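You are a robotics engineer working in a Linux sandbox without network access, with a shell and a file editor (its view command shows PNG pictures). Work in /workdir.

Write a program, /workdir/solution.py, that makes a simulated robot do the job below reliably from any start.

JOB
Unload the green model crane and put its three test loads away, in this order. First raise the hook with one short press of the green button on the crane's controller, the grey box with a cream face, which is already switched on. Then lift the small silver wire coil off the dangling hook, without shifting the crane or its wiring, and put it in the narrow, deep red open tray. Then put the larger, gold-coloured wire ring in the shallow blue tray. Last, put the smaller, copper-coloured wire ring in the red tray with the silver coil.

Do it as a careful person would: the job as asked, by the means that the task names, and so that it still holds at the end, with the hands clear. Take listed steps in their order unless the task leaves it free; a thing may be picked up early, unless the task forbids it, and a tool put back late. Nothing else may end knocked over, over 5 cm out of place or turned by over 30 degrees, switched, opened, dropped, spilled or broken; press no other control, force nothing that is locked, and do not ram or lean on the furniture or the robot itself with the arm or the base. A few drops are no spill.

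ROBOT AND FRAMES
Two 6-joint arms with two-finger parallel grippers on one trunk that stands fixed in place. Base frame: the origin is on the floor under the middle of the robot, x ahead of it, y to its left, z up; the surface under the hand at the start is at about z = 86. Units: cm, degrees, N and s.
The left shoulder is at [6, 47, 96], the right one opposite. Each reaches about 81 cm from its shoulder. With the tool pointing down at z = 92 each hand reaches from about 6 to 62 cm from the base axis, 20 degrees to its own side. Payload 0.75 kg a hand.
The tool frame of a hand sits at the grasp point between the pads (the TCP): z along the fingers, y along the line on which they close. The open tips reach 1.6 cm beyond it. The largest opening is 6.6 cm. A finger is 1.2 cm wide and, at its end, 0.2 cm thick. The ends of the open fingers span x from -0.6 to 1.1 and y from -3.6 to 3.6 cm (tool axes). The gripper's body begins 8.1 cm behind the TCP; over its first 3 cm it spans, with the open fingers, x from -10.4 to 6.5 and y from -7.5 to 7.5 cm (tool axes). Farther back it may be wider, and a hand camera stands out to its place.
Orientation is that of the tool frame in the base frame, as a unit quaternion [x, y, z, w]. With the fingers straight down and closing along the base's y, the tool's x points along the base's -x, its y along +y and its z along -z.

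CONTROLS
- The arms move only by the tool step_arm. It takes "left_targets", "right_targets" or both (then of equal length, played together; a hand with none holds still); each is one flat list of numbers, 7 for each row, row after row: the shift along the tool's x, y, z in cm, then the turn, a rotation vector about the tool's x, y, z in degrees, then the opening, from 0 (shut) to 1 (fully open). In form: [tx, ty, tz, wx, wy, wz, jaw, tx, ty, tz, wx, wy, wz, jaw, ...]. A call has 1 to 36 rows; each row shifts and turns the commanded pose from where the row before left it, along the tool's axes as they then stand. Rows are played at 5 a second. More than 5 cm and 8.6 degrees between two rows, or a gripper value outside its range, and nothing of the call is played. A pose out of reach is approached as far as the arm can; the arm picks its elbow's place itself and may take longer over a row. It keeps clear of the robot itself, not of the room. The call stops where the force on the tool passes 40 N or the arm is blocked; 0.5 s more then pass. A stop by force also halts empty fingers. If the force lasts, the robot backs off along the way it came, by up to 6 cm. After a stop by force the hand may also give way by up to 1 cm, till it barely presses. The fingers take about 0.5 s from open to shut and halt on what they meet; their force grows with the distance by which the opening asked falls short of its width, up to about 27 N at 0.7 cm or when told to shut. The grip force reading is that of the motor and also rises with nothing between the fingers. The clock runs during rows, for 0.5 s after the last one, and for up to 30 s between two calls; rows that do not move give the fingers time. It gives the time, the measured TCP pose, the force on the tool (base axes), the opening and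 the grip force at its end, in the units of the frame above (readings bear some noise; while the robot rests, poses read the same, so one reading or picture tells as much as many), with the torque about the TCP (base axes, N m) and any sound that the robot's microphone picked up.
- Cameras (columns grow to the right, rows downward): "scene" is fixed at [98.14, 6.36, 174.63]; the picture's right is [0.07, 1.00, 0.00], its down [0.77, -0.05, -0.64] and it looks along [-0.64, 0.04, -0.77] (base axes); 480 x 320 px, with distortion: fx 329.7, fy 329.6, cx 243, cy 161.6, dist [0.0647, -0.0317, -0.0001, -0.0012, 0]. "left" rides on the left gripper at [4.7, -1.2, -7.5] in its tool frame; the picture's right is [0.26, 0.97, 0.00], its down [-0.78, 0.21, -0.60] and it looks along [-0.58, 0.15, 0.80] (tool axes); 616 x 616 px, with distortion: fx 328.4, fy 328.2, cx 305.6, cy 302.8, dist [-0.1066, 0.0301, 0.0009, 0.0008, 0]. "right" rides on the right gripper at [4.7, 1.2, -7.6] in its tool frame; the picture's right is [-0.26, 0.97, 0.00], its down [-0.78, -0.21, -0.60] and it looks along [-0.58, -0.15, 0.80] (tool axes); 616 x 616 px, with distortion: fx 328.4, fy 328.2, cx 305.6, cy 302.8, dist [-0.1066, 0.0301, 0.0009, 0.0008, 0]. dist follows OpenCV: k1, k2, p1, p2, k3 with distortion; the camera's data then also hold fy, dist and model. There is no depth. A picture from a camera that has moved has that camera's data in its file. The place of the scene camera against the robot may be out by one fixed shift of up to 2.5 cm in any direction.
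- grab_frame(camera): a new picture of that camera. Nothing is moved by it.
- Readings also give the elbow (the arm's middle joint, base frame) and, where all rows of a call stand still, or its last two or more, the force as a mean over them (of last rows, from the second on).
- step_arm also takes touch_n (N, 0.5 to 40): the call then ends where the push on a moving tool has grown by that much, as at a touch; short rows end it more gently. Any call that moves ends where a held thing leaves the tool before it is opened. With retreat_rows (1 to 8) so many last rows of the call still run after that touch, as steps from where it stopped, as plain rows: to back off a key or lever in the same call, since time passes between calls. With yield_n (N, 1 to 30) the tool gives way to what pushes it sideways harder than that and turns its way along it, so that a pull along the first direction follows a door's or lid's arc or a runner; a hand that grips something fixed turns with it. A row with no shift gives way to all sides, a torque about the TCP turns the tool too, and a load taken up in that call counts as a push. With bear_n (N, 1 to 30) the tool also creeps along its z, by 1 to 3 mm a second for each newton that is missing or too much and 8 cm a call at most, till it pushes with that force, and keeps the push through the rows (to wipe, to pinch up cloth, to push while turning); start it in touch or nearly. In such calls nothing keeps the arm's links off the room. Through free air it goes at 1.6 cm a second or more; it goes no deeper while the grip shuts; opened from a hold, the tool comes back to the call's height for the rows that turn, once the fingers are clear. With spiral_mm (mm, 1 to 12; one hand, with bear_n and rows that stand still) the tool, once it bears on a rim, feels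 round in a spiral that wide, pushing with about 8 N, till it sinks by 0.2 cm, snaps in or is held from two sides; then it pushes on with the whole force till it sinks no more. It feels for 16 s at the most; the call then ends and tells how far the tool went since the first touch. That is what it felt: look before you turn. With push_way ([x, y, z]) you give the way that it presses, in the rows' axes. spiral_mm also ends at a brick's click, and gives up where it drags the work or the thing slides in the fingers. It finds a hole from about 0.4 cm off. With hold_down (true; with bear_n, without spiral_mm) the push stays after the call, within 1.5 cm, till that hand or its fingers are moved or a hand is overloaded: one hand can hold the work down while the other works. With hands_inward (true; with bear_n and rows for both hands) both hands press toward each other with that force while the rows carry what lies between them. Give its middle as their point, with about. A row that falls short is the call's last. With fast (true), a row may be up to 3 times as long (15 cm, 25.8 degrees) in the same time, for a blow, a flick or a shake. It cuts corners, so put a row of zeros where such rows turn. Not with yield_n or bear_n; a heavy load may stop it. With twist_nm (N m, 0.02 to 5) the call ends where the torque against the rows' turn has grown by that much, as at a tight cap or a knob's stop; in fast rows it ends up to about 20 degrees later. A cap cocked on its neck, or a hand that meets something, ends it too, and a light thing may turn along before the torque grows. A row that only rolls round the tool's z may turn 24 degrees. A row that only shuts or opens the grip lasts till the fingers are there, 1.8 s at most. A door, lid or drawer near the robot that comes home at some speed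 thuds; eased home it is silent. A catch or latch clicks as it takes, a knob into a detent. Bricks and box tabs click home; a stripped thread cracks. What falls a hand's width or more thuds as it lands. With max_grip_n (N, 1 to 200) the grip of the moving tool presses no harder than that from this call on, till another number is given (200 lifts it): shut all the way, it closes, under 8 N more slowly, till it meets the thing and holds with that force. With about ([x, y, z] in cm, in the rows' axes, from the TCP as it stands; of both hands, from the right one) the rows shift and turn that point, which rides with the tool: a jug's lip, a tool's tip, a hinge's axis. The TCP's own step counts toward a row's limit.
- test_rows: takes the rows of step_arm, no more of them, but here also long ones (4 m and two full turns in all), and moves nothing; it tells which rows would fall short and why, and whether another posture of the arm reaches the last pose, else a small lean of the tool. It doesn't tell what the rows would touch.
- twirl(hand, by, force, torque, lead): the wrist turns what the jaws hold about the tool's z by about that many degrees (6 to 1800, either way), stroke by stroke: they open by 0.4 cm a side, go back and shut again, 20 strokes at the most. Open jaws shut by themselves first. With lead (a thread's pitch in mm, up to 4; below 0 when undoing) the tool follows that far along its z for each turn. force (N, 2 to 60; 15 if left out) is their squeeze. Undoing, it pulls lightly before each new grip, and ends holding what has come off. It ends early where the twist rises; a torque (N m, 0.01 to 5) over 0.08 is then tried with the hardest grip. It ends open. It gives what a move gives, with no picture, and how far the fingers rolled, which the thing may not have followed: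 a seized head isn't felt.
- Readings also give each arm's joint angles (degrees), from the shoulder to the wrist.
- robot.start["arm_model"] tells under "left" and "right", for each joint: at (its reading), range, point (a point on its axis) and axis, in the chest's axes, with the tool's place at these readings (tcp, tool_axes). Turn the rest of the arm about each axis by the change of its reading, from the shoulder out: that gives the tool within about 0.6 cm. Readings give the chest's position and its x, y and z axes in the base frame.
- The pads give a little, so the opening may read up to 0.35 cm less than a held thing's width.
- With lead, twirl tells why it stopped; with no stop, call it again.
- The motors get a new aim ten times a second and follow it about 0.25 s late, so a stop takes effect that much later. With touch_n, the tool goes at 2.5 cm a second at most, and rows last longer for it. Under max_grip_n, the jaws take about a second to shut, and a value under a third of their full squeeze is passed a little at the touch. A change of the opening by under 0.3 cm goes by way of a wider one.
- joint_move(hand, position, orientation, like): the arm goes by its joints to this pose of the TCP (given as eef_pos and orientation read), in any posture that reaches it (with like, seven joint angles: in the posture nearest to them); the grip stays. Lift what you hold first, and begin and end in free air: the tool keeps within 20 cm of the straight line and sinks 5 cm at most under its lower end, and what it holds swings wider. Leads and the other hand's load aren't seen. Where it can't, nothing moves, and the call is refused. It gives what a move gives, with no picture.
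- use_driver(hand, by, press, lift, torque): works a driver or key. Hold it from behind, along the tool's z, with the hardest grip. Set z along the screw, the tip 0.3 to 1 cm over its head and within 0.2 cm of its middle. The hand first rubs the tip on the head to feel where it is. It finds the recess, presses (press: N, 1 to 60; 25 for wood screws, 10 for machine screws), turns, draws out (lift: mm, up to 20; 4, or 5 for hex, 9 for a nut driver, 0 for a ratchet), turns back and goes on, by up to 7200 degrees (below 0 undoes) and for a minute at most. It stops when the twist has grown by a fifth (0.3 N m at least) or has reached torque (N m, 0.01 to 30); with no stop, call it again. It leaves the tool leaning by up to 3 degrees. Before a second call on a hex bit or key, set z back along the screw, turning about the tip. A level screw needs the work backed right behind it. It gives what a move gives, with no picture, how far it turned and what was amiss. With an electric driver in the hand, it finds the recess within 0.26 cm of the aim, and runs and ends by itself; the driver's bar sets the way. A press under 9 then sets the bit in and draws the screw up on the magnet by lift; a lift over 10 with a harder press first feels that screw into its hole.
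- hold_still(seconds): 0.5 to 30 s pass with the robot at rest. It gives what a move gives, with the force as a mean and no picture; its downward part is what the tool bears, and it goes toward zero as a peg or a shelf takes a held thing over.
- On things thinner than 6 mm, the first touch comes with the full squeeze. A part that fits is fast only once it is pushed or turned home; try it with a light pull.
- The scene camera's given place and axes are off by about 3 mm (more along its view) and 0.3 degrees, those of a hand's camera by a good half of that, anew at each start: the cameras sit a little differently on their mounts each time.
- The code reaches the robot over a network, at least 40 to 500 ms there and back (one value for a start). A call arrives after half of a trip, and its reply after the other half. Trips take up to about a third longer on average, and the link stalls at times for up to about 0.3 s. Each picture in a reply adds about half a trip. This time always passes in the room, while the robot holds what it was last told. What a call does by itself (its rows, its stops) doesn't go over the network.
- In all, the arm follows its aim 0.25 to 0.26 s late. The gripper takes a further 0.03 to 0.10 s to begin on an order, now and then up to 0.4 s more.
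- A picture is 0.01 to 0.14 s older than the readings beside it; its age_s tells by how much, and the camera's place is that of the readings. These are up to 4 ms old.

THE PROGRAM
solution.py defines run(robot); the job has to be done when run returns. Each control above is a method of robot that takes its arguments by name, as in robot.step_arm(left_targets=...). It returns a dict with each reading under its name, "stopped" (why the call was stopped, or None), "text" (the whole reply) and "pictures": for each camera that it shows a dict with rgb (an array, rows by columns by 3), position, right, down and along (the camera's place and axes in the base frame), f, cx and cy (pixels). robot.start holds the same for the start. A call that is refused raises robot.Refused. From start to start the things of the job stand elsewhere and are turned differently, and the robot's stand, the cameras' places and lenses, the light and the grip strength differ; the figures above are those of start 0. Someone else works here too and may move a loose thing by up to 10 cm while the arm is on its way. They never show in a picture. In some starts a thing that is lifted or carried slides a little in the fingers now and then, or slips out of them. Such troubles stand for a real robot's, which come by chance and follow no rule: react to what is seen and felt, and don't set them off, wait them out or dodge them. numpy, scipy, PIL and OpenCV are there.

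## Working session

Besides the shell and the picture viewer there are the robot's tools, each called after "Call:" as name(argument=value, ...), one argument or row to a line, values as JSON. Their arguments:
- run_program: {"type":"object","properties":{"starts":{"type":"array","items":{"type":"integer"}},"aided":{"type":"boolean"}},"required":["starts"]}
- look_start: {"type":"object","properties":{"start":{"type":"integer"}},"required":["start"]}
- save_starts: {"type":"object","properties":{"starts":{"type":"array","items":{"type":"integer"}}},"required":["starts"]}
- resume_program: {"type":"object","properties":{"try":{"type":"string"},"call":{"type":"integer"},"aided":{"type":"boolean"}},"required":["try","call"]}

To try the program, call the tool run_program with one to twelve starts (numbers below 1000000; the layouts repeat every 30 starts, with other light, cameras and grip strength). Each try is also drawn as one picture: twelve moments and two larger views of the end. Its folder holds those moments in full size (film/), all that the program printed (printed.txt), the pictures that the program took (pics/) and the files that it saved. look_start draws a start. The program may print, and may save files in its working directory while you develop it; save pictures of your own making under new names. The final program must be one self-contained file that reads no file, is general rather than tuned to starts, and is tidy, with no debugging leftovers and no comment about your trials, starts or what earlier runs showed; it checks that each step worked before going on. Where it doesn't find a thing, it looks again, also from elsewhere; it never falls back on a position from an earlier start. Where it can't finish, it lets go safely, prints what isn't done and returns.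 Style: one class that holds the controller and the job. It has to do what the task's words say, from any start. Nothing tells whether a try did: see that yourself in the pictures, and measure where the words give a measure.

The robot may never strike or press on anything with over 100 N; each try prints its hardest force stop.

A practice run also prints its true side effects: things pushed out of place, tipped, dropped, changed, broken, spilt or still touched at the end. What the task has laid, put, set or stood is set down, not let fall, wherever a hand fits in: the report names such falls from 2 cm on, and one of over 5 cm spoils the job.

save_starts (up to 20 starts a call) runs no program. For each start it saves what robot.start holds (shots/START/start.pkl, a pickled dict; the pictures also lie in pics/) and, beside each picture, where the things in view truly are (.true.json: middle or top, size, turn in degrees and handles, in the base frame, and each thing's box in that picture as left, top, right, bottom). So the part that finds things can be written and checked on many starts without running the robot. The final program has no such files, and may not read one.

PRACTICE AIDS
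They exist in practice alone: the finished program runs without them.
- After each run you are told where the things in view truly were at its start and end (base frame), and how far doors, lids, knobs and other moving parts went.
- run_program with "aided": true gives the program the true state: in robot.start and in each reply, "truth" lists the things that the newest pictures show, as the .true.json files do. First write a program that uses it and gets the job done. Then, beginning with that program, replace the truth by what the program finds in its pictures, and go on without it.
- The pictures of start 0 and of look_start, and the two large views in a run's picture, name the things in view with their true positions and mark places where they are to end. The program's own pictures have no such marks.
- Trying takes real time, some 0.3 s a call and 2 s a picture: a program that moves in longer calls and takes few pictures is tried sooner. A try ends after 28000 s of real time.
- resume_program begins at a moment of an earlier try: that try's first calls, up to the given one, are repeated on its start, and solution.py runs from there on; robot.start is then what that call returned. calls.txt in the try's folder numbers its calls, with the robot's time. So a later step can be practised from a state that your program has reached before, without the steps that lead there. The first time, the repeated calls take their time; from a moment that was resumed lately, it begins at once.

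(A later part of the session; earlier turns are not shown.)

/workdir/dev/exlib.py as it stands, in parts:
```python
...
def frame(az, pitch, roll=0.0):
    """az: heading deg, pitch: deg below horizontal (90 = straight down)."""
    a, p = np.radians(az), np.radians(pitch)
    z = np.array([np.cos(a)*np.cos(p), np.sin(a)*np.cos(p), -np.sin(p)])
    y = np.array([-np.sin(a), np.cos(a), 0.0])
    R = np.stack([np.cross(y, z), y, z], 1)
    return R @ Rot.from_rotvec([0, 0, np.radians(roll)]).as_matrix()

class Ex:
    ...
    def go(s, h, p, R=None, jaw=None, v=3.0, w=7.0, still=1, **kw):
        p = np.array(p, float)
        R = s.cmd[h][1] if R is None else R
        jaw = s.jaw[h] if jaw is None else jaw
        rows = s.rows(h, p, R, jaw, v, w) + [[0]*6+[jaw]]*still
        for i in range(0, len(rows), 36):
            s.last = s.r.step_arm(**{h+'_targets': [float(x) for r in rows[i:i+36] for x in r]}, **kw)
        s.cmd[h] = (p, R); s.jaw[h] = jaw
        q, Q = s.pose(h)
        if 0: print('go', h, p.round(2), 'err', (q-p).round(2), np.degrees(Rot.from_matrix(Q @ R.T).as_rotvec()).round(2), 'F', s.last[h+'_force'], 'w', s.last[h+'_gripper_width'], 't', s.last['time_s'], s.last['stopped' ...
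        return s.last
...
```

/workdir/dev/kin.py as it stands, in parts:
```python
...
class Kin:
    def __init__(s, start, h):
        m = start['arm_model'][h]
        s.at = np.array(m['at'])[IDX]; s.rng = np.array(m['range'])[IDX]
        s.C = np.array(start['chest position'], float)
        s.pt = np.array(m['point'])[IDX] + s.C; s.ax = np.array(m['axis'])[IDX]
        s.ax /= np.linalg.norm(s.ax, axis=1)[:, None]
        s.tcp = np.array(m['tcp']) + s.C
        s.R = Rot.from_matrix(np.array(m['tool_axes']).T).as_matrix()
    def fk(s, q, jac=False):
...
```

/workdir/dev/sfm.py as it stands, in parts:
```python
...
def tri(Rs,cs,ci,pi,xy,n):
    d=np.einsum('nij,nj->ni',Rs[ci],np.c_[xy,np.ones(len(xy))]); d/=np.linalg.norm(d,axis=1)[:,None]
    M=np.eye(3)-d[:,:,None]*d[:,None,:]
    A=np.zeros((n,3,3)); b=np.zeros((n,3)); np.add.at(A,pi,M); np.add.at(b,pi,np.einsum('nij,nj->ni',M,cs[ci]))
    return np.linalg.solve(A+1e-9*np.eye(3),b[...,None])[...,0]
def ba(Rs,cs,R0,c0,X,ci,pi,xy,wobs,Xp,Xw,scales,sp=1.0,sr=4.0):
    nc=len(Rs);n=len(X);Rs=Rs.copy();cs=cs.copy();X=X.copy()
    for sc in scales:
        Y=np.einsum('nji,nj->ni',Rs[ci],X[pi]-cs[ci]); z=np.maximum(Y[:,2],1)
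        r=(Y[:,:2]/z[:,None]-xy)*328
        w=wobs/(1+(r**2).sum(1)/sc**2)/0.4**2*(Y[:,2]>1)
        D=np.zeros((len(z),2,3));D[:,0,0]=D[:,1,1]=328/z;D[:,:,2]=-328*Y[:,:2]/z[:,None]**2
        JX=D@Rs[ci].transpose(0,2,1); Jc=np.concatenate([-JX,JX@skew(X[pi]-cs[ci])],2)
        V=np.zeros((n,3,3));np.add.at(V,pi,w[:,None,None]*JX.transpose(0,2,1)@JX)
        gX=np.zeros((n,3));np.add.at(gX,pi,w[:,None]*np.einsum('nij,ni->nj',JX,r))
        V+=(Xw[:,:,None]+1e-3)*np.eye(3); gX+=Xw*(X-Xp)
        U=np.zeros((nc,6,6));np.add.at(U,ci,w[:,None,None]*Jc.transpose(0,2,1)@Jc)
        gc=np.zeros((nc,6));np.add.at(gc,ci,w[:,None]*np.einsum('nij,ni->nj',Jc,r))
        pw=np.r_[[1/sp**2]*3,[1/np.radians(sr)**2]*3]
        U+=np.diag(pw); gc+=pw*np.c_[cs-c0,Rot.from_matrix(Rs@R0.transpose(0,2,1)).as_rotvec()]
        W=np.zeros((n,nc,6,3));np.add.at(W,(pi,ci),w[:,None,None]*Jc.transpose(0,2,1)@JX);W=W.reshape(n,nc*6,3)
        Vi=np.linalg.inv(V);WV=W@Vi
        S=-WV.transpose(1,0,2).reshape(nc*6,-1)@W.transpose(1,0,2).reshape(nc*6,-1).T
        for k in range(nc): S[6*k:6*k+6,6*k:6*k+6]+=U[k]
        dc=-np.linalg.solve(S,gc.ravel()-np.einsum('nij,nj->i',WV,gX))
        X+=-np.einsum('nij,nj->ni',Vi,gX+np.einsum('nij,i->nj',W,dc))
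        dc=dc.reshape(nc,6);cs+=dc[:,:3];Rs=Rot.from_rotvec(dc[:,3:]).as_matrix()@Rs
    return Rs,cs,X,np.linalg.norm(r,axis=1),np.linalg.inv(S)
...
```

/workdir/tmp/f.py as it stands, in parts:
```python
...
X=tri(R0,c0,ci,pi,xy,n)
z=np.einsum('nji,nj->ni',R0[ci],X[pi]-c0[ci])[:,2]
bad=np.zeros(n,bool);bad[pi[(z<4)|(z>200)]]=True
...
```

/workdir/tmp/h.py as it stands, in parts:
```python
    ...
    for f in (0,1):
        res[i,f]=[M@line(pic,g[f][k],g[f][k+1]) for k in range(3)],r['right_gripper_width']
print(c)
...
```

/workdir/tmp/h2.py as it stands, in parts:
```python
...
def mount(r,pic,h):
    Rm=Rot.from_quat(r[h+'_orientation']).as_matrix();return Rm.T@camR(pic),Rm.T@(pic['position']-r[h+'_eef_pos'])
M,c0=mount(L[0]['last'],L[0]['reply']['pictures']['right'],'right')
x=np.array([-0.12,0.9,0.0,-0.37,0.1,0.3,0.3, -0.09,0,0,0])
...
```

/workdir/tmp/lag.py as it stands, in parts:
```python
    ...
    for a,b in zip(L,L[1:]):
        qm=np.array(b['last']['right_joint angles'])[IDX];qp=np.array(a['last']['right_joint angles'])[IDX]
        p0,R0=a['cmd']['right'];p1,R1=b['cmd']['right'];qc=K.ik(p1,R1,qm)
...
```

View /workdir/tmp/v.png

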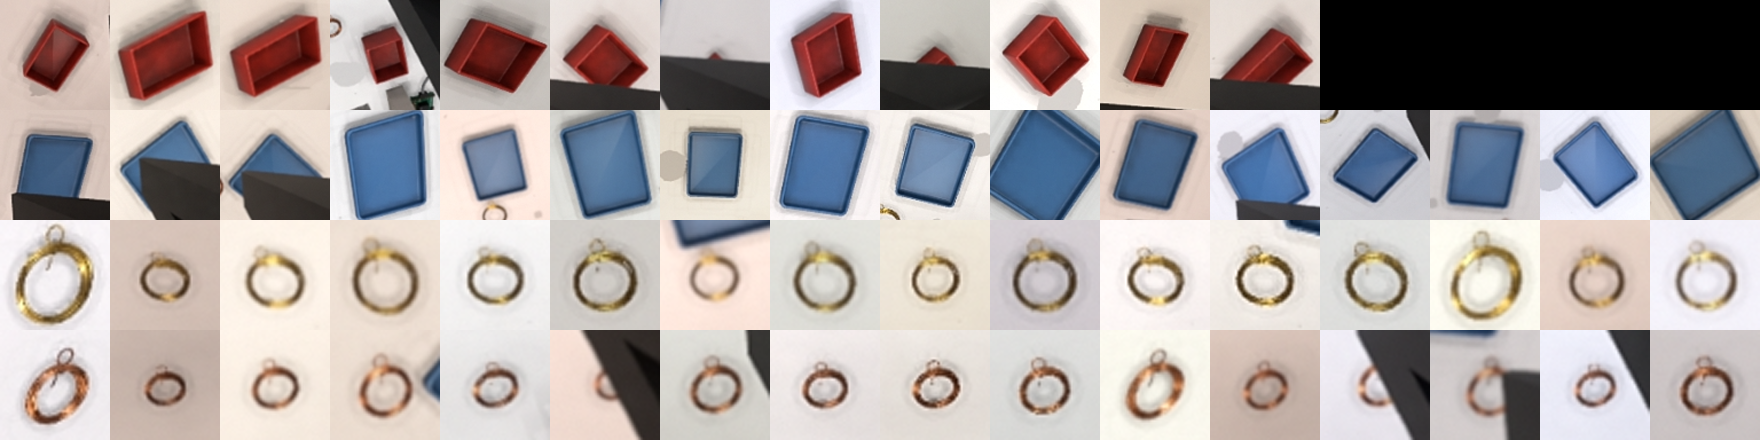

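```bash
cd /workdir; mkdir -p src; cat > src/p0_head.py <<'E'
"""Raise the model crane's hook, unhook its coil and put the three wire loads into their trays.

The arms' readings are degrees off, so every picture of a hand camera goes into a bundle
adjustment that maps the bench and learns each arm's error. All things are found in these
pictures, in the frame of that map. Lengths are in cm and angles in degrees; a pose is a pair
(position, rotation matrix) of the tool.
"""
from itertools import combinations, product
from types import SimpleNamespace

import cv2
import numpy as np
from scipy.ndimage import map_coordinates
from scipy.optimize import least_squares
from scipy.sparse import coo_matrix
from scipy.sparse.csgraph import connected_components
from scipy.spatial import ConvexHull, cKDTree
from scipy.spatial.transform import Rotation

BENCH = 86.0                    # the map is laid so that the bench top has this height
UP = np.array([0.0, 0.0, 1.0])
JOINTS = [0, 1, 3, 4, 5, 6]     # the readings that belong to real joints
FULL_OPENING = 6.6
TIP_Z, TIP_FAR, TIP_NEAR = 1.6, -0.17, 0.82     # the fingers' end edge in the tool frame

# Shapes of the things of the job: trays as (length, width, height), loads by their radius.
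TRAYS = {"red": (5.0, 3.4, 2.0), "blue": (6.0, 5.0, 0.8)}
TRAY_WALL = 0.15
LOADS = {"silver": 1.0, "gold": 1.3, "copper": 1.1}
LOAD_THICKNESS, EYE_RADIUS = 0.3, 0.26
BUTTON_SIZE, BUTTON_HEIGHT, BLOCK_SIZE = 1.45, 0.6, 0.72
COIL_BELOW_BLOCK = 2.97         # from the middle of the green hook block to that of the coil


def rot(vector):
    """Rotation matrix of a rotation vector."""
    return Rotation.from_rotvec(vector, degrees=True).as_matrix()


def rotvec(matrix):
    """Rotation vector of a rotation matrix."""
    return Rotation.from_matrix(matrix).as_rotvec(degrees=True)


def skew(v):
    """Cross product matrices of vectors."""
    return np.cross(np.eye(3), np.asarray(v)[..., None, :])


def level(heading):
    """Horizontal unit vectors for headings."""
    angle = np.radians(heading)
    return np.stack([np.cos(angle), np.sin(angle), 0 * angle], -1)


def heading_of(vector):
    return np.degrees(np.arctan2(vector[1], vector[0]))


def wrap(angle):
    return (angle + 180) % 360 - 180


def aim(heading, pitch):
    """Tool orientation with level jaws, pointing along a heading and pitch degrees down."""
    z = level(heading) * np.cos(np.radians(pitch)) - UP * np.sin(np.radians(pitch))
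    y = level(heading + 90)
    return np.stack([np.cross(y, z), y, z], 1)


def blend(a, b, share):
    """The pose that lies a share of the way from pose a to pose b."""
    return a[0] + share * (b[0] - a[0]), rot(share * rotvec(b[1] @ a[1].T)) @ a[1]


def apart(a, b):
    """Distance and angle between two poses."""
    return np.linalg.norm(b[0] - a[0]), np.linalg.norm(rotvec(b[1] @ a[1].T))


class CraneJob:
    """The controller of both arms, the perception and the steps of the job."""

    def __init__(self, robot):
        self.robot = robot
        self.now = robot.start
        self.left, self.right = self.load_arm("left"), self.load_arm("right")
        self.views = []
        self.matches = {}
        self.cloud = np.zeros((0, 3))
        self.things = {}
        self.held = None

E
cat > src/p1_arm.py <<'E'
    # ---------------------------------------------------------------- kinematics

    def load_arm(self, name):
        """Collect the model, the camera and the control state of one arm."""
        start = self.robot.start
        model, picture = start["arm_model"][name], start["pictures"][name]
        chest = np.array(start["chest position"])
        axes = np.array(model["axis"])[JOINTS]
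        arm = SimpleNamespace(
            name=name, zero=np.array(model["at"])[JOINTS], limits=np.array(model["range"])[JOINTS],
            points=np.array(model["point"])[JOINTS] + chest,
            axes=axes / np.linalg.norm(axes, axis=1)[:, None],
            home=(np.array(model["tcp"]) + chest, rot(rotvec(np.transpose(model["tool_axes"])))),
            lens=np.array([[picture["f"], 0, picture["cx"]],
                           [0, picture["fy"], picture["cy"]], [0, 0, 1]]),
            dist=np.array(picture["dist"], float), opening=FULL_OPENING, learnt=None, masks={})
        position, turn = self.reading(arm)
        camera = rot(rotvec(np.stack([picture[k] for k in ("right", "down", "along")], 1)))
        arm.mount = (turn.T @ (picture["position"] - position), turn.T @ camera)
        rows, columns = picture["rgb"].shape[:2]
        pixels = np.dstack(np.meshgrid(np.arange(columns), np.arange(rows)))
        arm.pixel_rays = self.undistort(arm, pixels).reshape(rows, columns, 3)
        self.forget_command(arm)
        return arm

    def reading(self, arm):
        """The pose that the motors report."""
        return (np.array(self.now[arm.name + "_eef_pos"], float),
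                Rotation.from_quat(self.now[arm.name + "_orientation"]).as_matrix())

    def joints(self, arm):
        coarse = np.array(self.now[arm.name + "_joint angles"])[JOINTS]
        fine = self.inverse(arm, self.reading(arm), coarse)
        return fine if fine is not None and np.abs(fine - coarse).max() < 1 else coarse

    def width(self, arm):
        return self.now[arm.name + "_gripper_width"]

    @staticmethod
    def forward(arm, q):
        """Tool pose, Jacobian, and each joint's place and link rotation at joint angles q."""
        turn, shift, places, links = np.eye(3), np.zeros(3), [], []
        for point, joint in zip(arm.points, rot(arm.axes * (q - arm.zero)[:, None])):
            places.append(turn @ point + shift)
            shift = shift + turn @ (point - joint @ point)
            turn = turn @ joint
            links.append(turn)
        places, links = np.array(places), np.array(links)
        position = turn @ arm.home[0] + shift
        axes = np.einsum("nij,nj->ni", links, arm.axes)
        jacobian = np.vstack([np.radians(np.cross(axes, position - places)).T, axes.T])
        return (position, turn @ arm.home[1]), jacobian, places, links

    def inverse(self, arm, pose, q):
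        """Joint angles near q at which the motors report the pose, or None."""
        for _ in range(30):
            (position, turn), jacobian = self.forward(arm, q)[:2]
            miss = np.r_[pose[0] - position, rotvec(pose[1] @ turn.T)]
            if np.abs(miss).max() < 2e-3:
                return q
            step = np.linalg.solve(jacobian.T @ jacobian + 1e-5 * np.eye(6), jacobian.T @ miss)
            q = np.clip(q + step * min(1, 25 / np.abs(step).max()), *arm.limits.T)
        return None

    def bearing(self, arm, position):
        """Heading from the arm's shoulder to a place."""
        return heading_of(position - arm.points[1])

    def reaches(self, arm, pose):
        """Whether the pose can be held with a bent elbow and the wrist off its dead point."""
        wrist = pose[0] - np.linalg.norm(arm.home[0] - arm.points[4]) * pose[1][:, 2]
        forearm = np.linalg.norm(arm.points[4] - arm.points[2])
        upper = np.linalg.norm(arm.points[2] - arm.points[1])
        if np.linalg.norm(wrist - arm.points[1]) > upper + forearm - 1.7:
            return False
        q = arm.zero.copy()
        q[0] += arm.axes[0, 2] * wrap(self.bearing(arm, wrist) - self.bearing(arm, arm.home[0]))
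        q[5] = 0
        q = self.inverse(arm, pose, q)
        return q is not None and q[4] > 12 and abs(q[3]) < 100 and abs(q[5]) < 140

    # ---------------------------------------------------------------- error of the readings

    def error_basis(self, arm, q):
        """Pose errors (shift, turn) of one standard deviation from each fault of the arm."""
        (position, _), jacobian, places, links = self.forward(arm, q)
        shift = np.vstack([np.eye(3), np.zeros((3, 3))])
        turns = [np.vstack([np.radians(skew(place - position)), np.eye(3)]) for place in places]
        bends = [0.2 * turn @ link for turn, link in zip(turns[1:], links)]
        return np.hstack([2.0 * jacobian, 0.8 * shift, turns[0], 0.3 * shift @ links[-1]] + bends)

    @staticmethod
    def error_covariance(basis_a, q_a, basis_b, q_b):
        """Covariance of pose errors: the faults above and a small part that varies smoothly."""
        nearness = np.exp(-0.5 * ((q_a[:, None] - q_b[None]) ** 2).sum(2) / 11.0 ** 2)
        return basis_a @ basis_b.T + np.kron(nearness, np.diag(np.repeat([0.05, 0.09], 3) ** 2))

    def error_at(self, arm, q):
        if arm.learnt is None:
            return np.zeros(6)
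        basis, known_q, weights = arm.learnt
        return self.error_covariance(self.error_basis(arm, q), q[None], basis, known_q) @ weights

    def pose(self, arm):
        """Where the tool truly is."""
        position, turn = self.reading(arm)
        error = self.error_at(arm, self.joints(arm))
        return position + error[:3], rot(error[3:]) @ turn

    def joints_for(self, arm, pose, q):
        """Joint angles near q that truly bring the tool to the pose."""
        for _ in range(2):
            error = self.error_at(arm, q)
            q = self.inverse(arm, (pose[0] - error[:3], rot(-error[3:]) @ pose[1]), q)
            if q is None:
                raise RuntimeError(f"the {arm.name} arm cannot reach {pose[0].round(1)}")
        return q

    # ---------------------------------------------------------------- motion

    def forget_command(self, arm):
        """Take the reading as the commanded pose, as it is at the start and after a stop."""
        arm.command = self.reading(arm)
        arm.way, arm.lag_fix = np.zeros(6), np.zeros((2, 6))

    def lag(self, arm, q, way):
        """How far friction and weight hold each joint off its command (way: -1, 0 or 1)."""
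        (position, turn), _, places, _ = self.forward(arm, q)
        lever = np.linalg.norm((position - 10 * turn[:, 2] - places[1])[:2])
        falling = np.array([0.14, 0.05 * lever - 0.75, 0.5, 0.2, 0.3, 0.2]) + arm.lag_fix[0]
        rising = np.array([-0.14, -0.58, -0.35, -0.2, -0.2, -0.2]) + arm.lag_fix[1]
        return (falling * (1 - way) + rising * (1 + way)) / 2

    def play(self, arm, commands, **options):
        """Send commanded poses, one a row, with the arm's present opening."""
        rows = []
        for command in commands:
            start = arm.command
            length, angle = apart(start, command)
            count = int(max(length / 4.9, angle / 8.4)) + 1
            for k in range(count):
                (p, turn), arm.command = arm.command, blend(start, command, (k + 1) / count)
                rows.append(np.r_[turn.T @ (arm.command[0] - p), rotvec(turn.T @ arm.command[1]),
                                  arm.opening / FULL_OPENING])
        for k in range(0, len(rows), 36):
            targets = {arm.name + "_targets": np.ravel(rows[k:k + 36]).tolist()}
            self.now = self.robot.step_arm(**targets, **options)
            if self.now["stopped"] or "out of reach" in self.now["text"]:
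                self.forget_command(arm)
                return False
        return True

    def glide(self, arm, *goals, speed=2.2, free=True):
        """Move through true poses in straight lines, at most speed cm a row.

        Each joint is commanded ahead by its lag. A move in free air ends with the command
        in the middle of the friction's dead band, where the arm does not creep.
        """
        q, start, commands = self.joints(arm), self.pose(arm), []
        for goal in goals:
            length, angle = apart(start, goal)
            count = int(1.3 * max(length / speed, angle / 6.5)) + 1
            shares = np.arange(1, count + 1) / count
            for share in (shares + (1 - np.cos(np.pi * shares)) / 2) / 2:
                before, q = q, self.joints_for(arm, blend(start, goal, share), q)
                arm.way = np.where(np.abs(q - before) > 0.04, np.sign(q - before), arm.way)
                commands.append(self.forward(arm, q - self.lag(arm, q, arm.way))[0])
            start = goal
        way = arm.way
        commands.append(commands[-1])
        if free:
            arm.way = np.zeros(6)
            commands += [commands[-1], self.forward(arm, q - self.lag(arm, q, arm.way))[0]]
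        if not self.play(arm, commands):
            return False
        if free:
            miss = np.clip(self.joints(arm) - q, -0.6, 0.6) * [0.5, 0.5, 0.4, 0.3, 0.3, 0.3]
            arm.lag_fix += miss * (0.7 + 0.3 * np.outer([-1, 1], way))
        return True

    def settle(self, arm, goal, tolerance=0.1, speed=0.6):
        """Move to a pose and correct until the tool is within the tolerance of it."""
        for _ in range(5):
            distance, angle = apart(self.pose(arm), goal)
            if distance < tolerance and angle < 1.2:
                return True
            if not self.glide(arm, goal, speed=speed):
                return False
        return apart(self.pose(arm), goal)[0] < 2 * tolerance

    def set_opening(self, arm, opening, rows=2, **options):
        arm.opening = float(np.clip(opening, 0, FULL_OPENING))
        self.play(arm, [arm.command] * rows, **options)

E
cat > src/p2_map.py <<'E'
    # ---------------------------------------------------------------- cameras

    @staticmethod
    def undistort(arm, pixels):
        """Rays (x, y, 1) in the camera's frame."""
        flat = cv2.undistortPointsIter(np.asarray(pixels, float).reshape(-1, 1, 2), arm.lens,
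                                       arm.dist, None, None, (cv2.TERM_CRITERIA_COUNT, 12, 0))
        return np.c_[flat[:, 0], np.ones(len(flat))]

    @staticmethod
    def project(arm, camera, points):
        """Pixels of points for a camera pose; points behind it fall far outside the picture."""
        local = (np.asarray(points) - camera[0]) @ camera[1]
        x, y = np.moveaxis(local[..., :2] / np.maximum(local[..., 2:], 1e-2), -1, 0)
        k1, k2, p1, p2, k3 = arm.dist
        r2 = np.minimum(x * x + y * y, 4)
        gain = 1 + r2 * (k1 + r2 * (k2 + r2 * k3))
        bent = np.stack([x * gain + 2 * p1 * x * y + p2 * (r2 + 2 * x * x),
                         y * gain + 2 * p2 * x * y + p1 * (r2 + 2 * y * y)], -1)
        pixels = bent * np.diag(arm.lens)[:2] + arm.lens[:2, 2]
        return np.where(local[..., 2:] > 0.5, pixels, -1e3)

    def pixels(self, view, points):
        return self.project(view.arm, view.camera, points)

    def rays(self, view, pixels):
        """Unit rays in the base frame."""
        rays = self.undistort(view.arm, pixels) @ view.camera[1].T
        return rays / np.linalg.norm(rays, axis=1)[:, None]

    @staticmethod
    def sample(image, pixels):
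        """Interpolated values of an image; zero outside of it."""
        return map_coordinates(image, [pixels[..., 1], pixels[..., 0]], output=float, order=1)

    def seen(self, view, points):
        """Which points are in the picture and not behind a hand."""
        return self.sample(view.free, self.pixels(view, points)) > 0.99

    @staticmethod
    def finger_corners(rise, width):
        """Corners of both fingers' cross sections at distances from the tips: (..., 2, 4, 3)."""
        rise = np.asarray(rise, float)[..., None, None]
        far, near = TIP_FAR - 0.33 * rise, TIP_NEAR + 0.23 * rise
        x = np.where([True, True, False, False], far, near)
        y = width / 2 + np.array([0, 1, 0, 1]) * (0.21 + 0.41 * np.minimum(rise, 5.5))
        return np.stack(np.broadcast_arrays(x, y * np.array([[1], [-1]]), TIP_Z - rise), -1)

    def free_mask(self, arm):
        """The part of a hand camera's picture that neither hand hides."""
        width, rays = round(self.width(arm), 1), arm.pixel_rays
        if width not in arm.masks:
            hidden = np.zeros(rays.shape[:2], bool)
            wedges = self.finger_corners([0, 5.5, 7.5], width)
            for k, side in enumerate((1, -1)):
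                root = [(x, side * (width / 2 + y), z) for y in (0.4, 2.8) for x, z in
                        ((1.6, -2.6), (2.9, -4.0), (2.9, -5.0), (1.5, -8.0), (-2.4, -4.4), (-2, -9))]
                for part in (wedges[:, k].reshape(-1, 3), np.array(root)):
                    local = (part - arm.mount[0]) @ arm.mount[1]
                    sides = ConvexHull(local[:, :2] / local[:, 2:]).equations
                    hidden |= (rays @ sides.T < 0).all(2)
            arm.masks[width] = cv2.dilate(hidden.astype(np.uint8), np.ones((7, 7))) == 0
        return arm.masks[width]

    def other_arm_mask(self, view):
        """The part of a picture in which the other arm cannot show."""
        other = self.left if view.arm is self.right else self.right
        position, turn = self.pose(other)
        rays = view.arm.pixel_rays / np.linalg.norm(view.arm.pixel_rays, axis=2)[..., None]
        free = np.ones(rays.shape[:2], bool)
        for back, radius in ((0, 2 + other.opening / 2), (4, 4 + other.opening / 2), (12, 11), (24, 8)):
            middle = (position - back * turn[:, 2] - view.camera[0]) @ view.camera[1]
            free &= rays @ middle < np.sqrt(max(middle @ middle - radius ** 2, 0))
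        return free

    def place_view(self, view):
        """Set a view's true tool and camera poses from its reading and its error."""
        position = view.reading[0] + view.error[:3]
        turn = rot(view.error[3:]) @ view.reading[1]
        view.tool = (position, turn)
        view.camera = (position + turn @ view.arm.mount[0], turn @ view.arm.mount[1])

    def look(self, arm):
        """Take a picture, add it to the map and return it as a view with its true pose."""
        rgb = self.robot.grab_frame(camera=arm.name)["pictures"][arm.name]["rgb"]
        q = self.joints(arm)
        view = SimpleNamespace(arm=arm, q=q, reading=self.reading(arm), width=self.width(arm),
                               basis=self.error_basis(arm, q), error=self.error_at(arm, q))
        self.place_view(view)
        view.free = self.free_mask(arm).astype(np.uint8)
        plain = rgb[view.free > 0]
        white = np.median(plain[plain.min(1) >= np.percentile(plain.min(1), 75)], axis=0)
        view.colour = rgb.astype(np.float32) / white.astype(np.float32)
        still = cv2.erode(view.free, np.ones((11, 11))) & self.other_arm_mask(view)
        sift = cv2.SIFT_create(900, contrastThreshold=0.012, enable_precise_upscale=True)
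        spots, looks = sift.detectAndCompute(cv2.cvtColor(rgb, cv2.COLOR_RGB2GRAY), still)
        view.spots = self.undistort(arm, [s.pt for s in spots]) if spots else np.zeros((0, 3))
        view.looks = np.sqrt(looks / looks.sum(1)[:, None]) if spots else np.zeros((0, 128))
        self.add_view(view)
        return view

    # ---------------------------------------------------------------- map

    def add_view(self, view):
        """Match a new view with the most alike ones and adjust the map."""
        def unlikeness(other):
            distance, angle = apart(other.camera, view.camera)
            return distance + angle / 3
        view.number = self.views[-1].number + 1 if self.views else 0
        self.views = [other for other in self.views if unlikeness(other) > 1.5]
        if len(self.views) > 36:
            self.views.remove(min(self.views[12:-6], key=lambda other: len(other.spots)))
        for other in sorted(self.views, key=unlikeness)[:9]:
            if min(len(view.spots), len(other.spots)) < 10:
                continue
            gaps = 2 - 2 * view.looks @ other.looks.T
            best, two = gaps.argmin(1), np.partition(gaps, 1, axis=1)
            mine = np.arange(len(best))
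            good = (gaps.argmin(0)[best] == mine) & (two[:, 0] < 0.64 * two[:, 1])
            self.matches[view.number, other.number] = (mine[good], best[good])
        self.views.append(view)
        young = sum(other.arm is view.arm for other in self.views) < 6
        for gate, scales in ([(20, (12, 8, 5, 3, 2))] if young else []) + [(5, (3, 2)), (1.5, (1, 1))]:
            self.adjust(gate, scales)

    def tracks(self, gate):
        """Chain the matches that agree with the poses within gate pixels into bench points.

        Returns for each observation its view, its point and its ray, and the points.
        """
        index = {view.number: k for k, view in enumerate(self.views)}
        first = np.r_[0, np.cumsum([len(view.spots) for view in self.views])]
        owner = np.repeat(np.arange(len(self.views)), np.diff(first))
        places = np.array([view.camera[0] for view in self.views])
        rays = np.vstack([view.spots @ view.camera[1].T for view in self.views])
        rays /= np.linalg.norm(rays, axis=1)[:, None]
        links = [np.c_[first[index[a]] + i, first[index[b]] + j]
                 for (a, b), (i, j) in self.matches.items() if a in index and b in index]
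        a, b = np.vstack(links + [np.zeros((0, 2), int)]).T
        normal = np.cross(places[owner[a]] - places[owner[b]], rays[a] + rays[b])
        miss = np.abs((normal * (rays[a] - rays[b])).sum(1)) / np.linalg.norm(normal, axis=1)
        keep = miss * self.right.lens[0, 0] < gate
        graph = coo_matrix((np.ones(keep.sum()), (a[keep], b[keep])), (len(rays),) * 2)
        count, point = connected_components(graph, directed=False)
        across = np.eye(3) - rays[:, :, None] * rays[:, None, :]
        matrix, side = np.zeros((count, 3, 3)), np.zeros((count, 3))
        np.add.at(matrix, point, across)
        np.add.at(side, point, np.einsum("nij,nj->ni", across, places[owner]))
        points = np.linalg.solve(matrix + 1e-9 * np.eye(3), side[..., None])[..., 0]
        sound = np.linalg.eigvalsh(matrix)[:, 0] > 5e-4
        depth = ((points[point] - places[owner]) * rays).sum(1)
        sound[point[(depth < 5) | (depth > 300)]] = False
        use = sound[point]
        spots = np.vstack([view.spots for view in self.views])
        return owner[use], (np.cumsum(sound) - 1)[point[use]], spots[use, :2], points[sound]

    @staticmethod
    def on_bench(points, sure):
        """Which of the sure points lie in the plane of the bench top."""
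        near = np.flatnonzero(sure & (np.abs(points[:, 2] - BENCH) < 3))
        chosen = np.zeros(len(points), bool)
        if len(near) < 12:
            return chosen
        ground = np.c_[points[near, :2] - points[near, :2].mean(0), np.ones(len(near))]
        trios = np.random.default_rng(0).integers(len(near), size=(1500, 3))
        planes = (np.linalg.pinv(ground[trios]) @ points[near, 2][trios][..., None])[..., 0]
        planes = np.vstack([[0, 0, BENCH], planes[np.hypot(planes[:, 0], planes[:, 1]) < 0.06]])
        heights = points[near, 2] - planes @ ground.T
        support = np.exp(-(heights / 0.1) ** 2).sum(1) - 0.5 * (heights < -0.25).sum(1)
        chosen[near[np.abs(heights[support.argmax()]) < 0.14]] = True
        return chosen

    def error_prior(self):
        """Inverse covariance of all views' errors; the two arms are independent."""
        basis, q = np.vstack([v.basis for v in self.views]), np.array([v.q for v in self.views])
        right = np.repeat([view.arm is self.right for view in self.views], 6)
        covariance = self.error_covariance(basis, q, basis, q) * (right[:, None] == right)
        noise = np.tile(np.repeat([0.02, 0.05], 3), len(q)) ** 2
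        return np.linalg.inv(covariance + np.diag(noise)), basis, q, right

    def adjust(self, gate, scales):
        """Bundle adjustment of the views' errors and the points, with a shrinking outlier scale."""
        owner, point, spots, points = self.tracks(gate)
        if len(points) < 10:
            return
        prior, basis, q, right = self.error_prior()
        focal, views, count = self.right.lens[0, 0], self.views, len(points)
        for scale in scales:
            places, turns = (np.array([view.camera[k] for view in views])[owner] for k in (0, 1))
            tools = np.array([view.tool[0] for view in views])[owner]
            local = np.einsum("nji,nj->ni", turns, points[point] - places)
            depth = np.maximum(local[:, 2:], 1)
            miss = focal * (local[:, :2] / depth - spots)
            weight = (1 + (miss ** 2).sum(1) / scale ** 2) ** -2 / max(0.5, scale / 3) ** 2
            lens = np.concatenate([np.tile(np.eye(2), (len(miss), 1, 1)),
                                   -(local[:, :2] / depth)[..., None]], 2)
            by_point = (focal / depth)[..., None] * lens @ turns.transpose(0, 2, 1)
            by_view = np.concatenate([-by_point, np.radians(by_point @ skew(points[point] - tools))], 2)
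            both = np.concatenate([by_point, by_view, miss[..., None]], 2)
            normal = weight[:, None, None] * both.transpose(0, 2, 1) @ both
            point_sums, view_sums = np.zeros((count, 3, 10)), np.zeros((len(views), 6, 10))
            mixed = np.zeros((count, len(views), 6, 3))
            np.add.at(point_sums, point, normal[:, :3])
            np.add.at(view_sums, owner, normal[:, 3:9])
            np.add.at(mixed, (point, owner), normal[:, 3:9, :3])
            stiffness, pull = point_sums[:, :, :3] + 1e-3 * np.eye(3), point_sums[:, :, 9]
            spread = np.linalg.inv(stiffness)
            witnesses = np.bincount(point, (miss ** 2).sum(1) < scale ** 2, count)
            if scale <= 3:
                flat = self.on_bench(points, (spread[:, 2, 2] < 0.15 ** 2) & (witnesses >= 2))
                stiffness[flat, 2, 2] += 0.06 ** -2
                pull[flat, 2] += 0.06 ** -2 * (points[flat, 2] - BENCH)
            inverse = np.linalg.inv(stiffness)
            mixed = mixed.reshape(count, -1, 3)
            reduced = mixed @ inverse
            system = prior - np.tensordot(reduced, mixed, ([0, 2], [0, 2]))
            for k, sums in enumerate(view_sums):
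                system[6 * k:6 * k + 6, 6 * k:6 * k + 6] += sums[:, 3:9]
            errors = np.concatenate([view.error for view in views])
            slope = prior @ errors + view_sums[:, :, 9].ravel() - np.einsum("nij,nj->i", reduced, pull)
            step = -np.linalg.solve(system, slope)
            points = points - np.einsum("nij,nj->ni", inverse, pull + np.einsum("nij,i->nj", mixed, step))
            for view, error in zip(views, (errors + step).reshape(-1, 6)):
                view.error = error
                self.place_view(view)
        weights = prior @ (errors + step)
        for arm, mine in ((self.right, right), (self.left, ~right)):
            if mine.any():
                arm.learnt = (basis[mine], q[mine[::6]], weights[mine])
        firm = (witnesses >= 3) & (np.trace(spread, axis1=1, axis2=2) < 0.4 ** 2)
        self.cloud = points[firm & (points[:, 2] > BENCH + 0.5)]

    def find_edges(self, arm, camera, ink, points, inward, reach):
        """Look across an outline for the step of ink that rises to its inside.

        Returns the edge's pixels, the inward normals in the picture and the steps' heights.
        """
        pixels = self.project(arm, camera, points)
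        normals = self.project(arm, camera, points + 0.01 * inward) - pixels
        normals /= np.linalg.norm(normals, axis=1)[:, None] + 1e-12
        offsets = np.arange(-reach - 1.5, reach + 1.6, 0.25)
        profile = self.sample(ink, pixels[:, None] + offsets[:, None] * normals[:, None])
        steps = profile[:, 12:] - profile[:, :-12]
        best = steps.max(1)
        peak = np.maximum(steps - 0.75 * best[:, None], 0) + 1e-12
        peak *= np.abs(np.arange(steps.shape[1]) - steps.argmax(1)[:, None]) <= 8
        shift = peak @ offsets[6:-6] / peak.sum(1)
        return pixels + shift[:, None] * normals, normals, best

    def calibrate_mount(self, arm):
        """Find the camera's place on the hand from the outline of the open fingertips."""
        points, inward = [], []
        for side in (1, -1):
            far, near = (np.array([x, FULL_OPENING / 2, TIP_Z]) for x in (TIP_FAR, TIP_NEAR))
            outer, inside = near + [0, 0.21, 0], near + [-0.5, 0.5, -1.2]
            for a, b in ((far, far + [-0.99, 0.28, -3]), (far, near), (outer, outer + [0.45, 0.82, -2])):
                a, b, middle = (np.array([1, side, 1]) * p for p in (a, b, inside))
                normal = np.cross(a - arm.mount[0], b - arm.mount[0])
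                points += list(np.linspace(a, b, 12)[2:-2])
                inward += [normal * np.sign(normal @ (middle - a))] * 8
        points, inward = np.array(points), np.array(inward)
        inward /= np.linalg.norm(inward, axis=1)[:, None]
        inks = [1 - view.colour.mean(2) for view in self.views
                if view.arm is arm and view.width > FULL_OPENING - 0.1]
        ink = np.min(inks, axis=0)
        place, turn = arm.mount
        for reach in (18, 8, 3):
            edges, normals, steps = self.find_edges(arm, (place, turn), ink, points, inward, reach)
            use = steps > 0.15

            def misfit(trial):
                miss = ((self.project(arm, (trial, turn), points) - edges) * normals).sum(1)
                return np.r_[miss[use], (trial - arm.mount[0]) / 0.3]
            place = least_squares(misfit, place, loss="cauchy", f_scale=reach / 6).x
        for view in self.views:
            if view.arm is arm:
                view.error[:3] -= view.tool[1] @ (place - arm.mount[0])
        arm.mount, arm.masks = (place, turn), {}
        for view in self.views:
            self.place_view(view)
            if view.arm is arm and view.width > FULL_OPENING - 0.1:
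                view.free = self.free_mask(arm).astype(np.uint8)
        self.adjust(1.5, (1, 1))

E
cat > tmp/t1.py <<'E'
import sys,pickle,time; sys.path.insert(0,'dev')
exec(''.join(open(f'src/{n}.py').read() for n in('p0_head','p1_arm','p2_map')))
np.set_printoptions(suppress=True,linewidth=170,precision=2)
run,st=sys.argv[1],int(sys.argv[2])
L=pickle.load(open(f'runs/{run}/log.pkl','rb'))
out,Rs,cs,X=pickle.load(open(f'runs/{run}/ba.pkl','rb'))
class Fake:
    start=pickle.load(open(f'shots/{st}/start.pkl','rb'))
    def grab_frame(s,camera): return s.cur['reply']
f=Fake();J=CraneJob(f)
for i,l in enumerate(L):
    f.cur=l;J.now=l['last'];t=time.time();v=J.look(J.right)
    if i==5: m=J.right.mount[0];J.calibrate_mount(J.right);print('mount',J.right.mount[0]-m)
    print(i,len(v.spots),len(J.cloud),v.camera[0]-cs[i],rotvec(v.camera[1]@Rs[i].T),'%.1fs'%(time.time()-t))
pickle.dump((J.views,J.cloud,J.right,J.left),open('tmp/state.pkl','wb'))
E
python3 tmp/t1.py 006_start1 1
```

```text
0 593 0 [0.29 0.4  0.47] [ 1.24 -1.36  1.19] 0.8s
1 585 0 [-0.28  0.6  -0.32] [-0.23  2.08  0.16] 0.3s
2 497 0 [-0.37  0.51 -0.32] [-0.02  1.78  0.36] 0.6s
3 550 3 [-0.37  0.4  -0.33] [0.  1.7 0.2] 0.3s
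4 581 10 [-0.39  0.32  0.26] [-0.27  1.72  1.29] 0.3s
mount [ 0.02 -0.11 -0.05]
5 582 22 [-0.55  0.29  0.38] [-0.22  1.83  1.24] 0.5s
6 553 33 [-0.69  0.41  0.2 ] [-0.24  1.72  1.24] 0.4s
7 586 40 [-0.64  0.27  0.43] [0.22 1.85 1.3 ] 0.4s
8 567 45 [-0.88  0.34  0.42] [0.14 1.9  1.27] 0.4s
9 536 58 [-0.91  0.46  0.39] [-0.46  2.06  1.11] 0.4s
10 527 73 [-0.8   0.51  0.36] [-0.48  2.02  1.17] 0.4s
11 586 93 [-0.87  0.46  0.22] [0.18 1.97 1.09] 0.5s
12 608 92 [-0.97  0.56  0.02] [0.05 1.68 1.04] 0.4s
13 532 102 [-1.01  0.51  0.17] [0.2  1.82 1.13] 0.5s
14 430 124 [-0.82  0.49  0.15] [0.49 1.93 1.29] 0.5s
15 356 123 [-0.85  0.53  0.04] [0.6  2.15 1.3 ] 0.5s
16 574 134 [-0.96  0.53  0.14] [0.57 2.02 1.27] 0.4s
17 488 143 [-1.04  0.49  0.26] [0.52 2.   1.26] 0.4s
18 568 163 [-1.15  0.6   0.23] [0.48 2.01 1.19] 0.5s
19 590 184 [-0.99  0.68  0.04] [0.53 2.03 1.37] 0.5s
20 779 192 [-0.99  0.97 -0.33] [0.59 2.23 1.24] 0.5s
21 740 205 [-1.19  0.93 -0.14] [0.54 2.11 1.2 ] 0.5s
22 780 214 [-1.41  0.92  0.03] [0.48 2.16 1.34] 0.6s
23 731 231 [-1.4   1.06 -0.13] [0.5  2.09 1.37] 0.6s
24 765 245 [-1.21  1.21 -0.37] [0.55 2.07 1.58] 0.6s
25 753 273 [-1.36  1.32 -0.39] [0.51 2.06 1.65] 0.5s
26 737 302 [-1.33  1.33 -0.37] [0.51 2.08 1.68] 0.6s
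27 774 331 [-1.43  1.35 -0.29] [0.4  2.06 1.63] 0.6s
```

```bash
cd /workdir; ls; ls src dev tmp runs; wc -l src/*; cat src/p0_head.py
```

```text
dev
pics
runs
shots
solution.py
src
start0
tmp
dev:
cam.py
ex1.py
ex2.py
ex3.py
ex4.py
exlib.py
kin.py
sfm.py

runs:
003_start11
004_start1
005_start1
006_start1
006_start10
006_start31
007_start1

src:
p0_head.py
p1_arm.py
p2_map.py

tmp:
a.py
all0.png
all1.png
b.py
c.py
d.py
e.py
f.py
g.py
gp.py
h.py
h2.py
lag.py
s0.png
s0c.png
sheet.py
state.pkl
t1.py
v.png
   93 src/p0_head.py
  194 src/p1_arm.py
  284 src/p2_map.py
  571 total
"""Raise the model crane's hook, unhook its coil and put the three wire loads into their trays.

The arms' readings are degrees off, so every picture of a hand camera goes into a bundle
adjustment that maps the bench and learns each arm's error. All things are found in these
pictures, in the frame of that map. Lengths are in cm and angles in degrees; a pose is a pair
(position, rotation matrix) of the tool.
"""
from itertools import combinations, product
from types import SimpleNamespace

import cv2
import numpy as np
from scipy.ndimage import map_coordinates
from scipy.optimize import least_squares
from scipy.sparse import coo_matrix
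from scipy.sparse.csgraph import connected_components
from scipy.spatial import ConvexHull, cKDTree
from scipy.spatial.transform import Rotation

BENCH = 86.0                    # the map is laid so that the bench top has this height
UP = np.array([0.0, 0.0, 1.0])
JOINTS = [0, 1, 3, 4, 5, 6]     # the readings that belong to real joints
FULL_OPENING = 6.6
TIP_Z, TIP_FAR, TIP_NEAR = 1.6, -0.17, 0.82     # the fingers' end edge in the tool frame

# Shapes of the things of the job: trays as (length, width, height), loads by their radius.
TRAYS = {"red": (5.0, 3.4, 2.0), "blue": (6.0, 5.0, 0.8)}
TRAY_WALL = 0.15
LOADS = {"silver": 1.0, "gold": 1.3, "copper": 1.1}
LOAD_THICKNESS, EYE_RADIUS = 0.3, 0.26
BUTTON_SIZE, BUTTON_HEIGHT, BLOCK_SIZE = 1.45, 0.6, 0.72
COIL_BELOW_BLOCK = 2.97         # from the middle of the green hook block to that of the coil


def rot(vector):
    """Rotation matrix of a rotation vector."""
    return Rotation.from_rotvec(vector, degrees=True).as_matrix()


def rotvec(matrix):
    """Rotation vector of a rotation matrix."""
    return Rotation.from_matrix(matrix).as_rotvec(degrees=True)


def skew(v):
    """Cross product matrices of vectors."""
    return np.cross(np.eye(3), np.asarray(v)[..., None, :])


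def level(heading):
    """Horizontal unit vectors for headings."""
    angle = np.radians(heading)
    return np.stack([np.cos(angle), np.sin(angle), 0 * angle], -1)


def heading_of(vector):
    return np.degrees(np.arctan2(vector[1], vector[0]))


def wrap(angle):
    return (angle + 180) % 360 - 180


def aim(heading, pitch):
    """Tool orientation with level jaws, pointing along a heading and pitch degrees down."""
    z = level(heading) * np.cos(np.radians(pitch)) - UP * np.sin(np.radians(pitch))
    y = level(heading + 90)
    return np.stack([np.cross(y, z), y, z], 1)


def blend(a, b, share):
    """The pose that lies a share of the way from pose a to pose b."""
    return a[0] + share * (b[0] - a[0]), rot(share * rotvec(b[1] @ a[1].T)) @ a[1]


def apart(a, b):
    """Distance and angle between two poses."""
    return np.linalg.norm(b[0] - a[0]), np.linalg.norm(rotvec(b[1] @ a[1].T))


class CraneJob:
    """The controller of both arms, the perception and the steps of the job."""

    def __init__(self, robot):
        self.robot = robot
        self.now = robot.start
        self.left, self.right = self.load_arm("left"), self.load_arm("right")
        self.views = []
        self.matches = {}
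        self.cloud = np.zeros((0, 3))
        self.things = {}
        self.held = None
```

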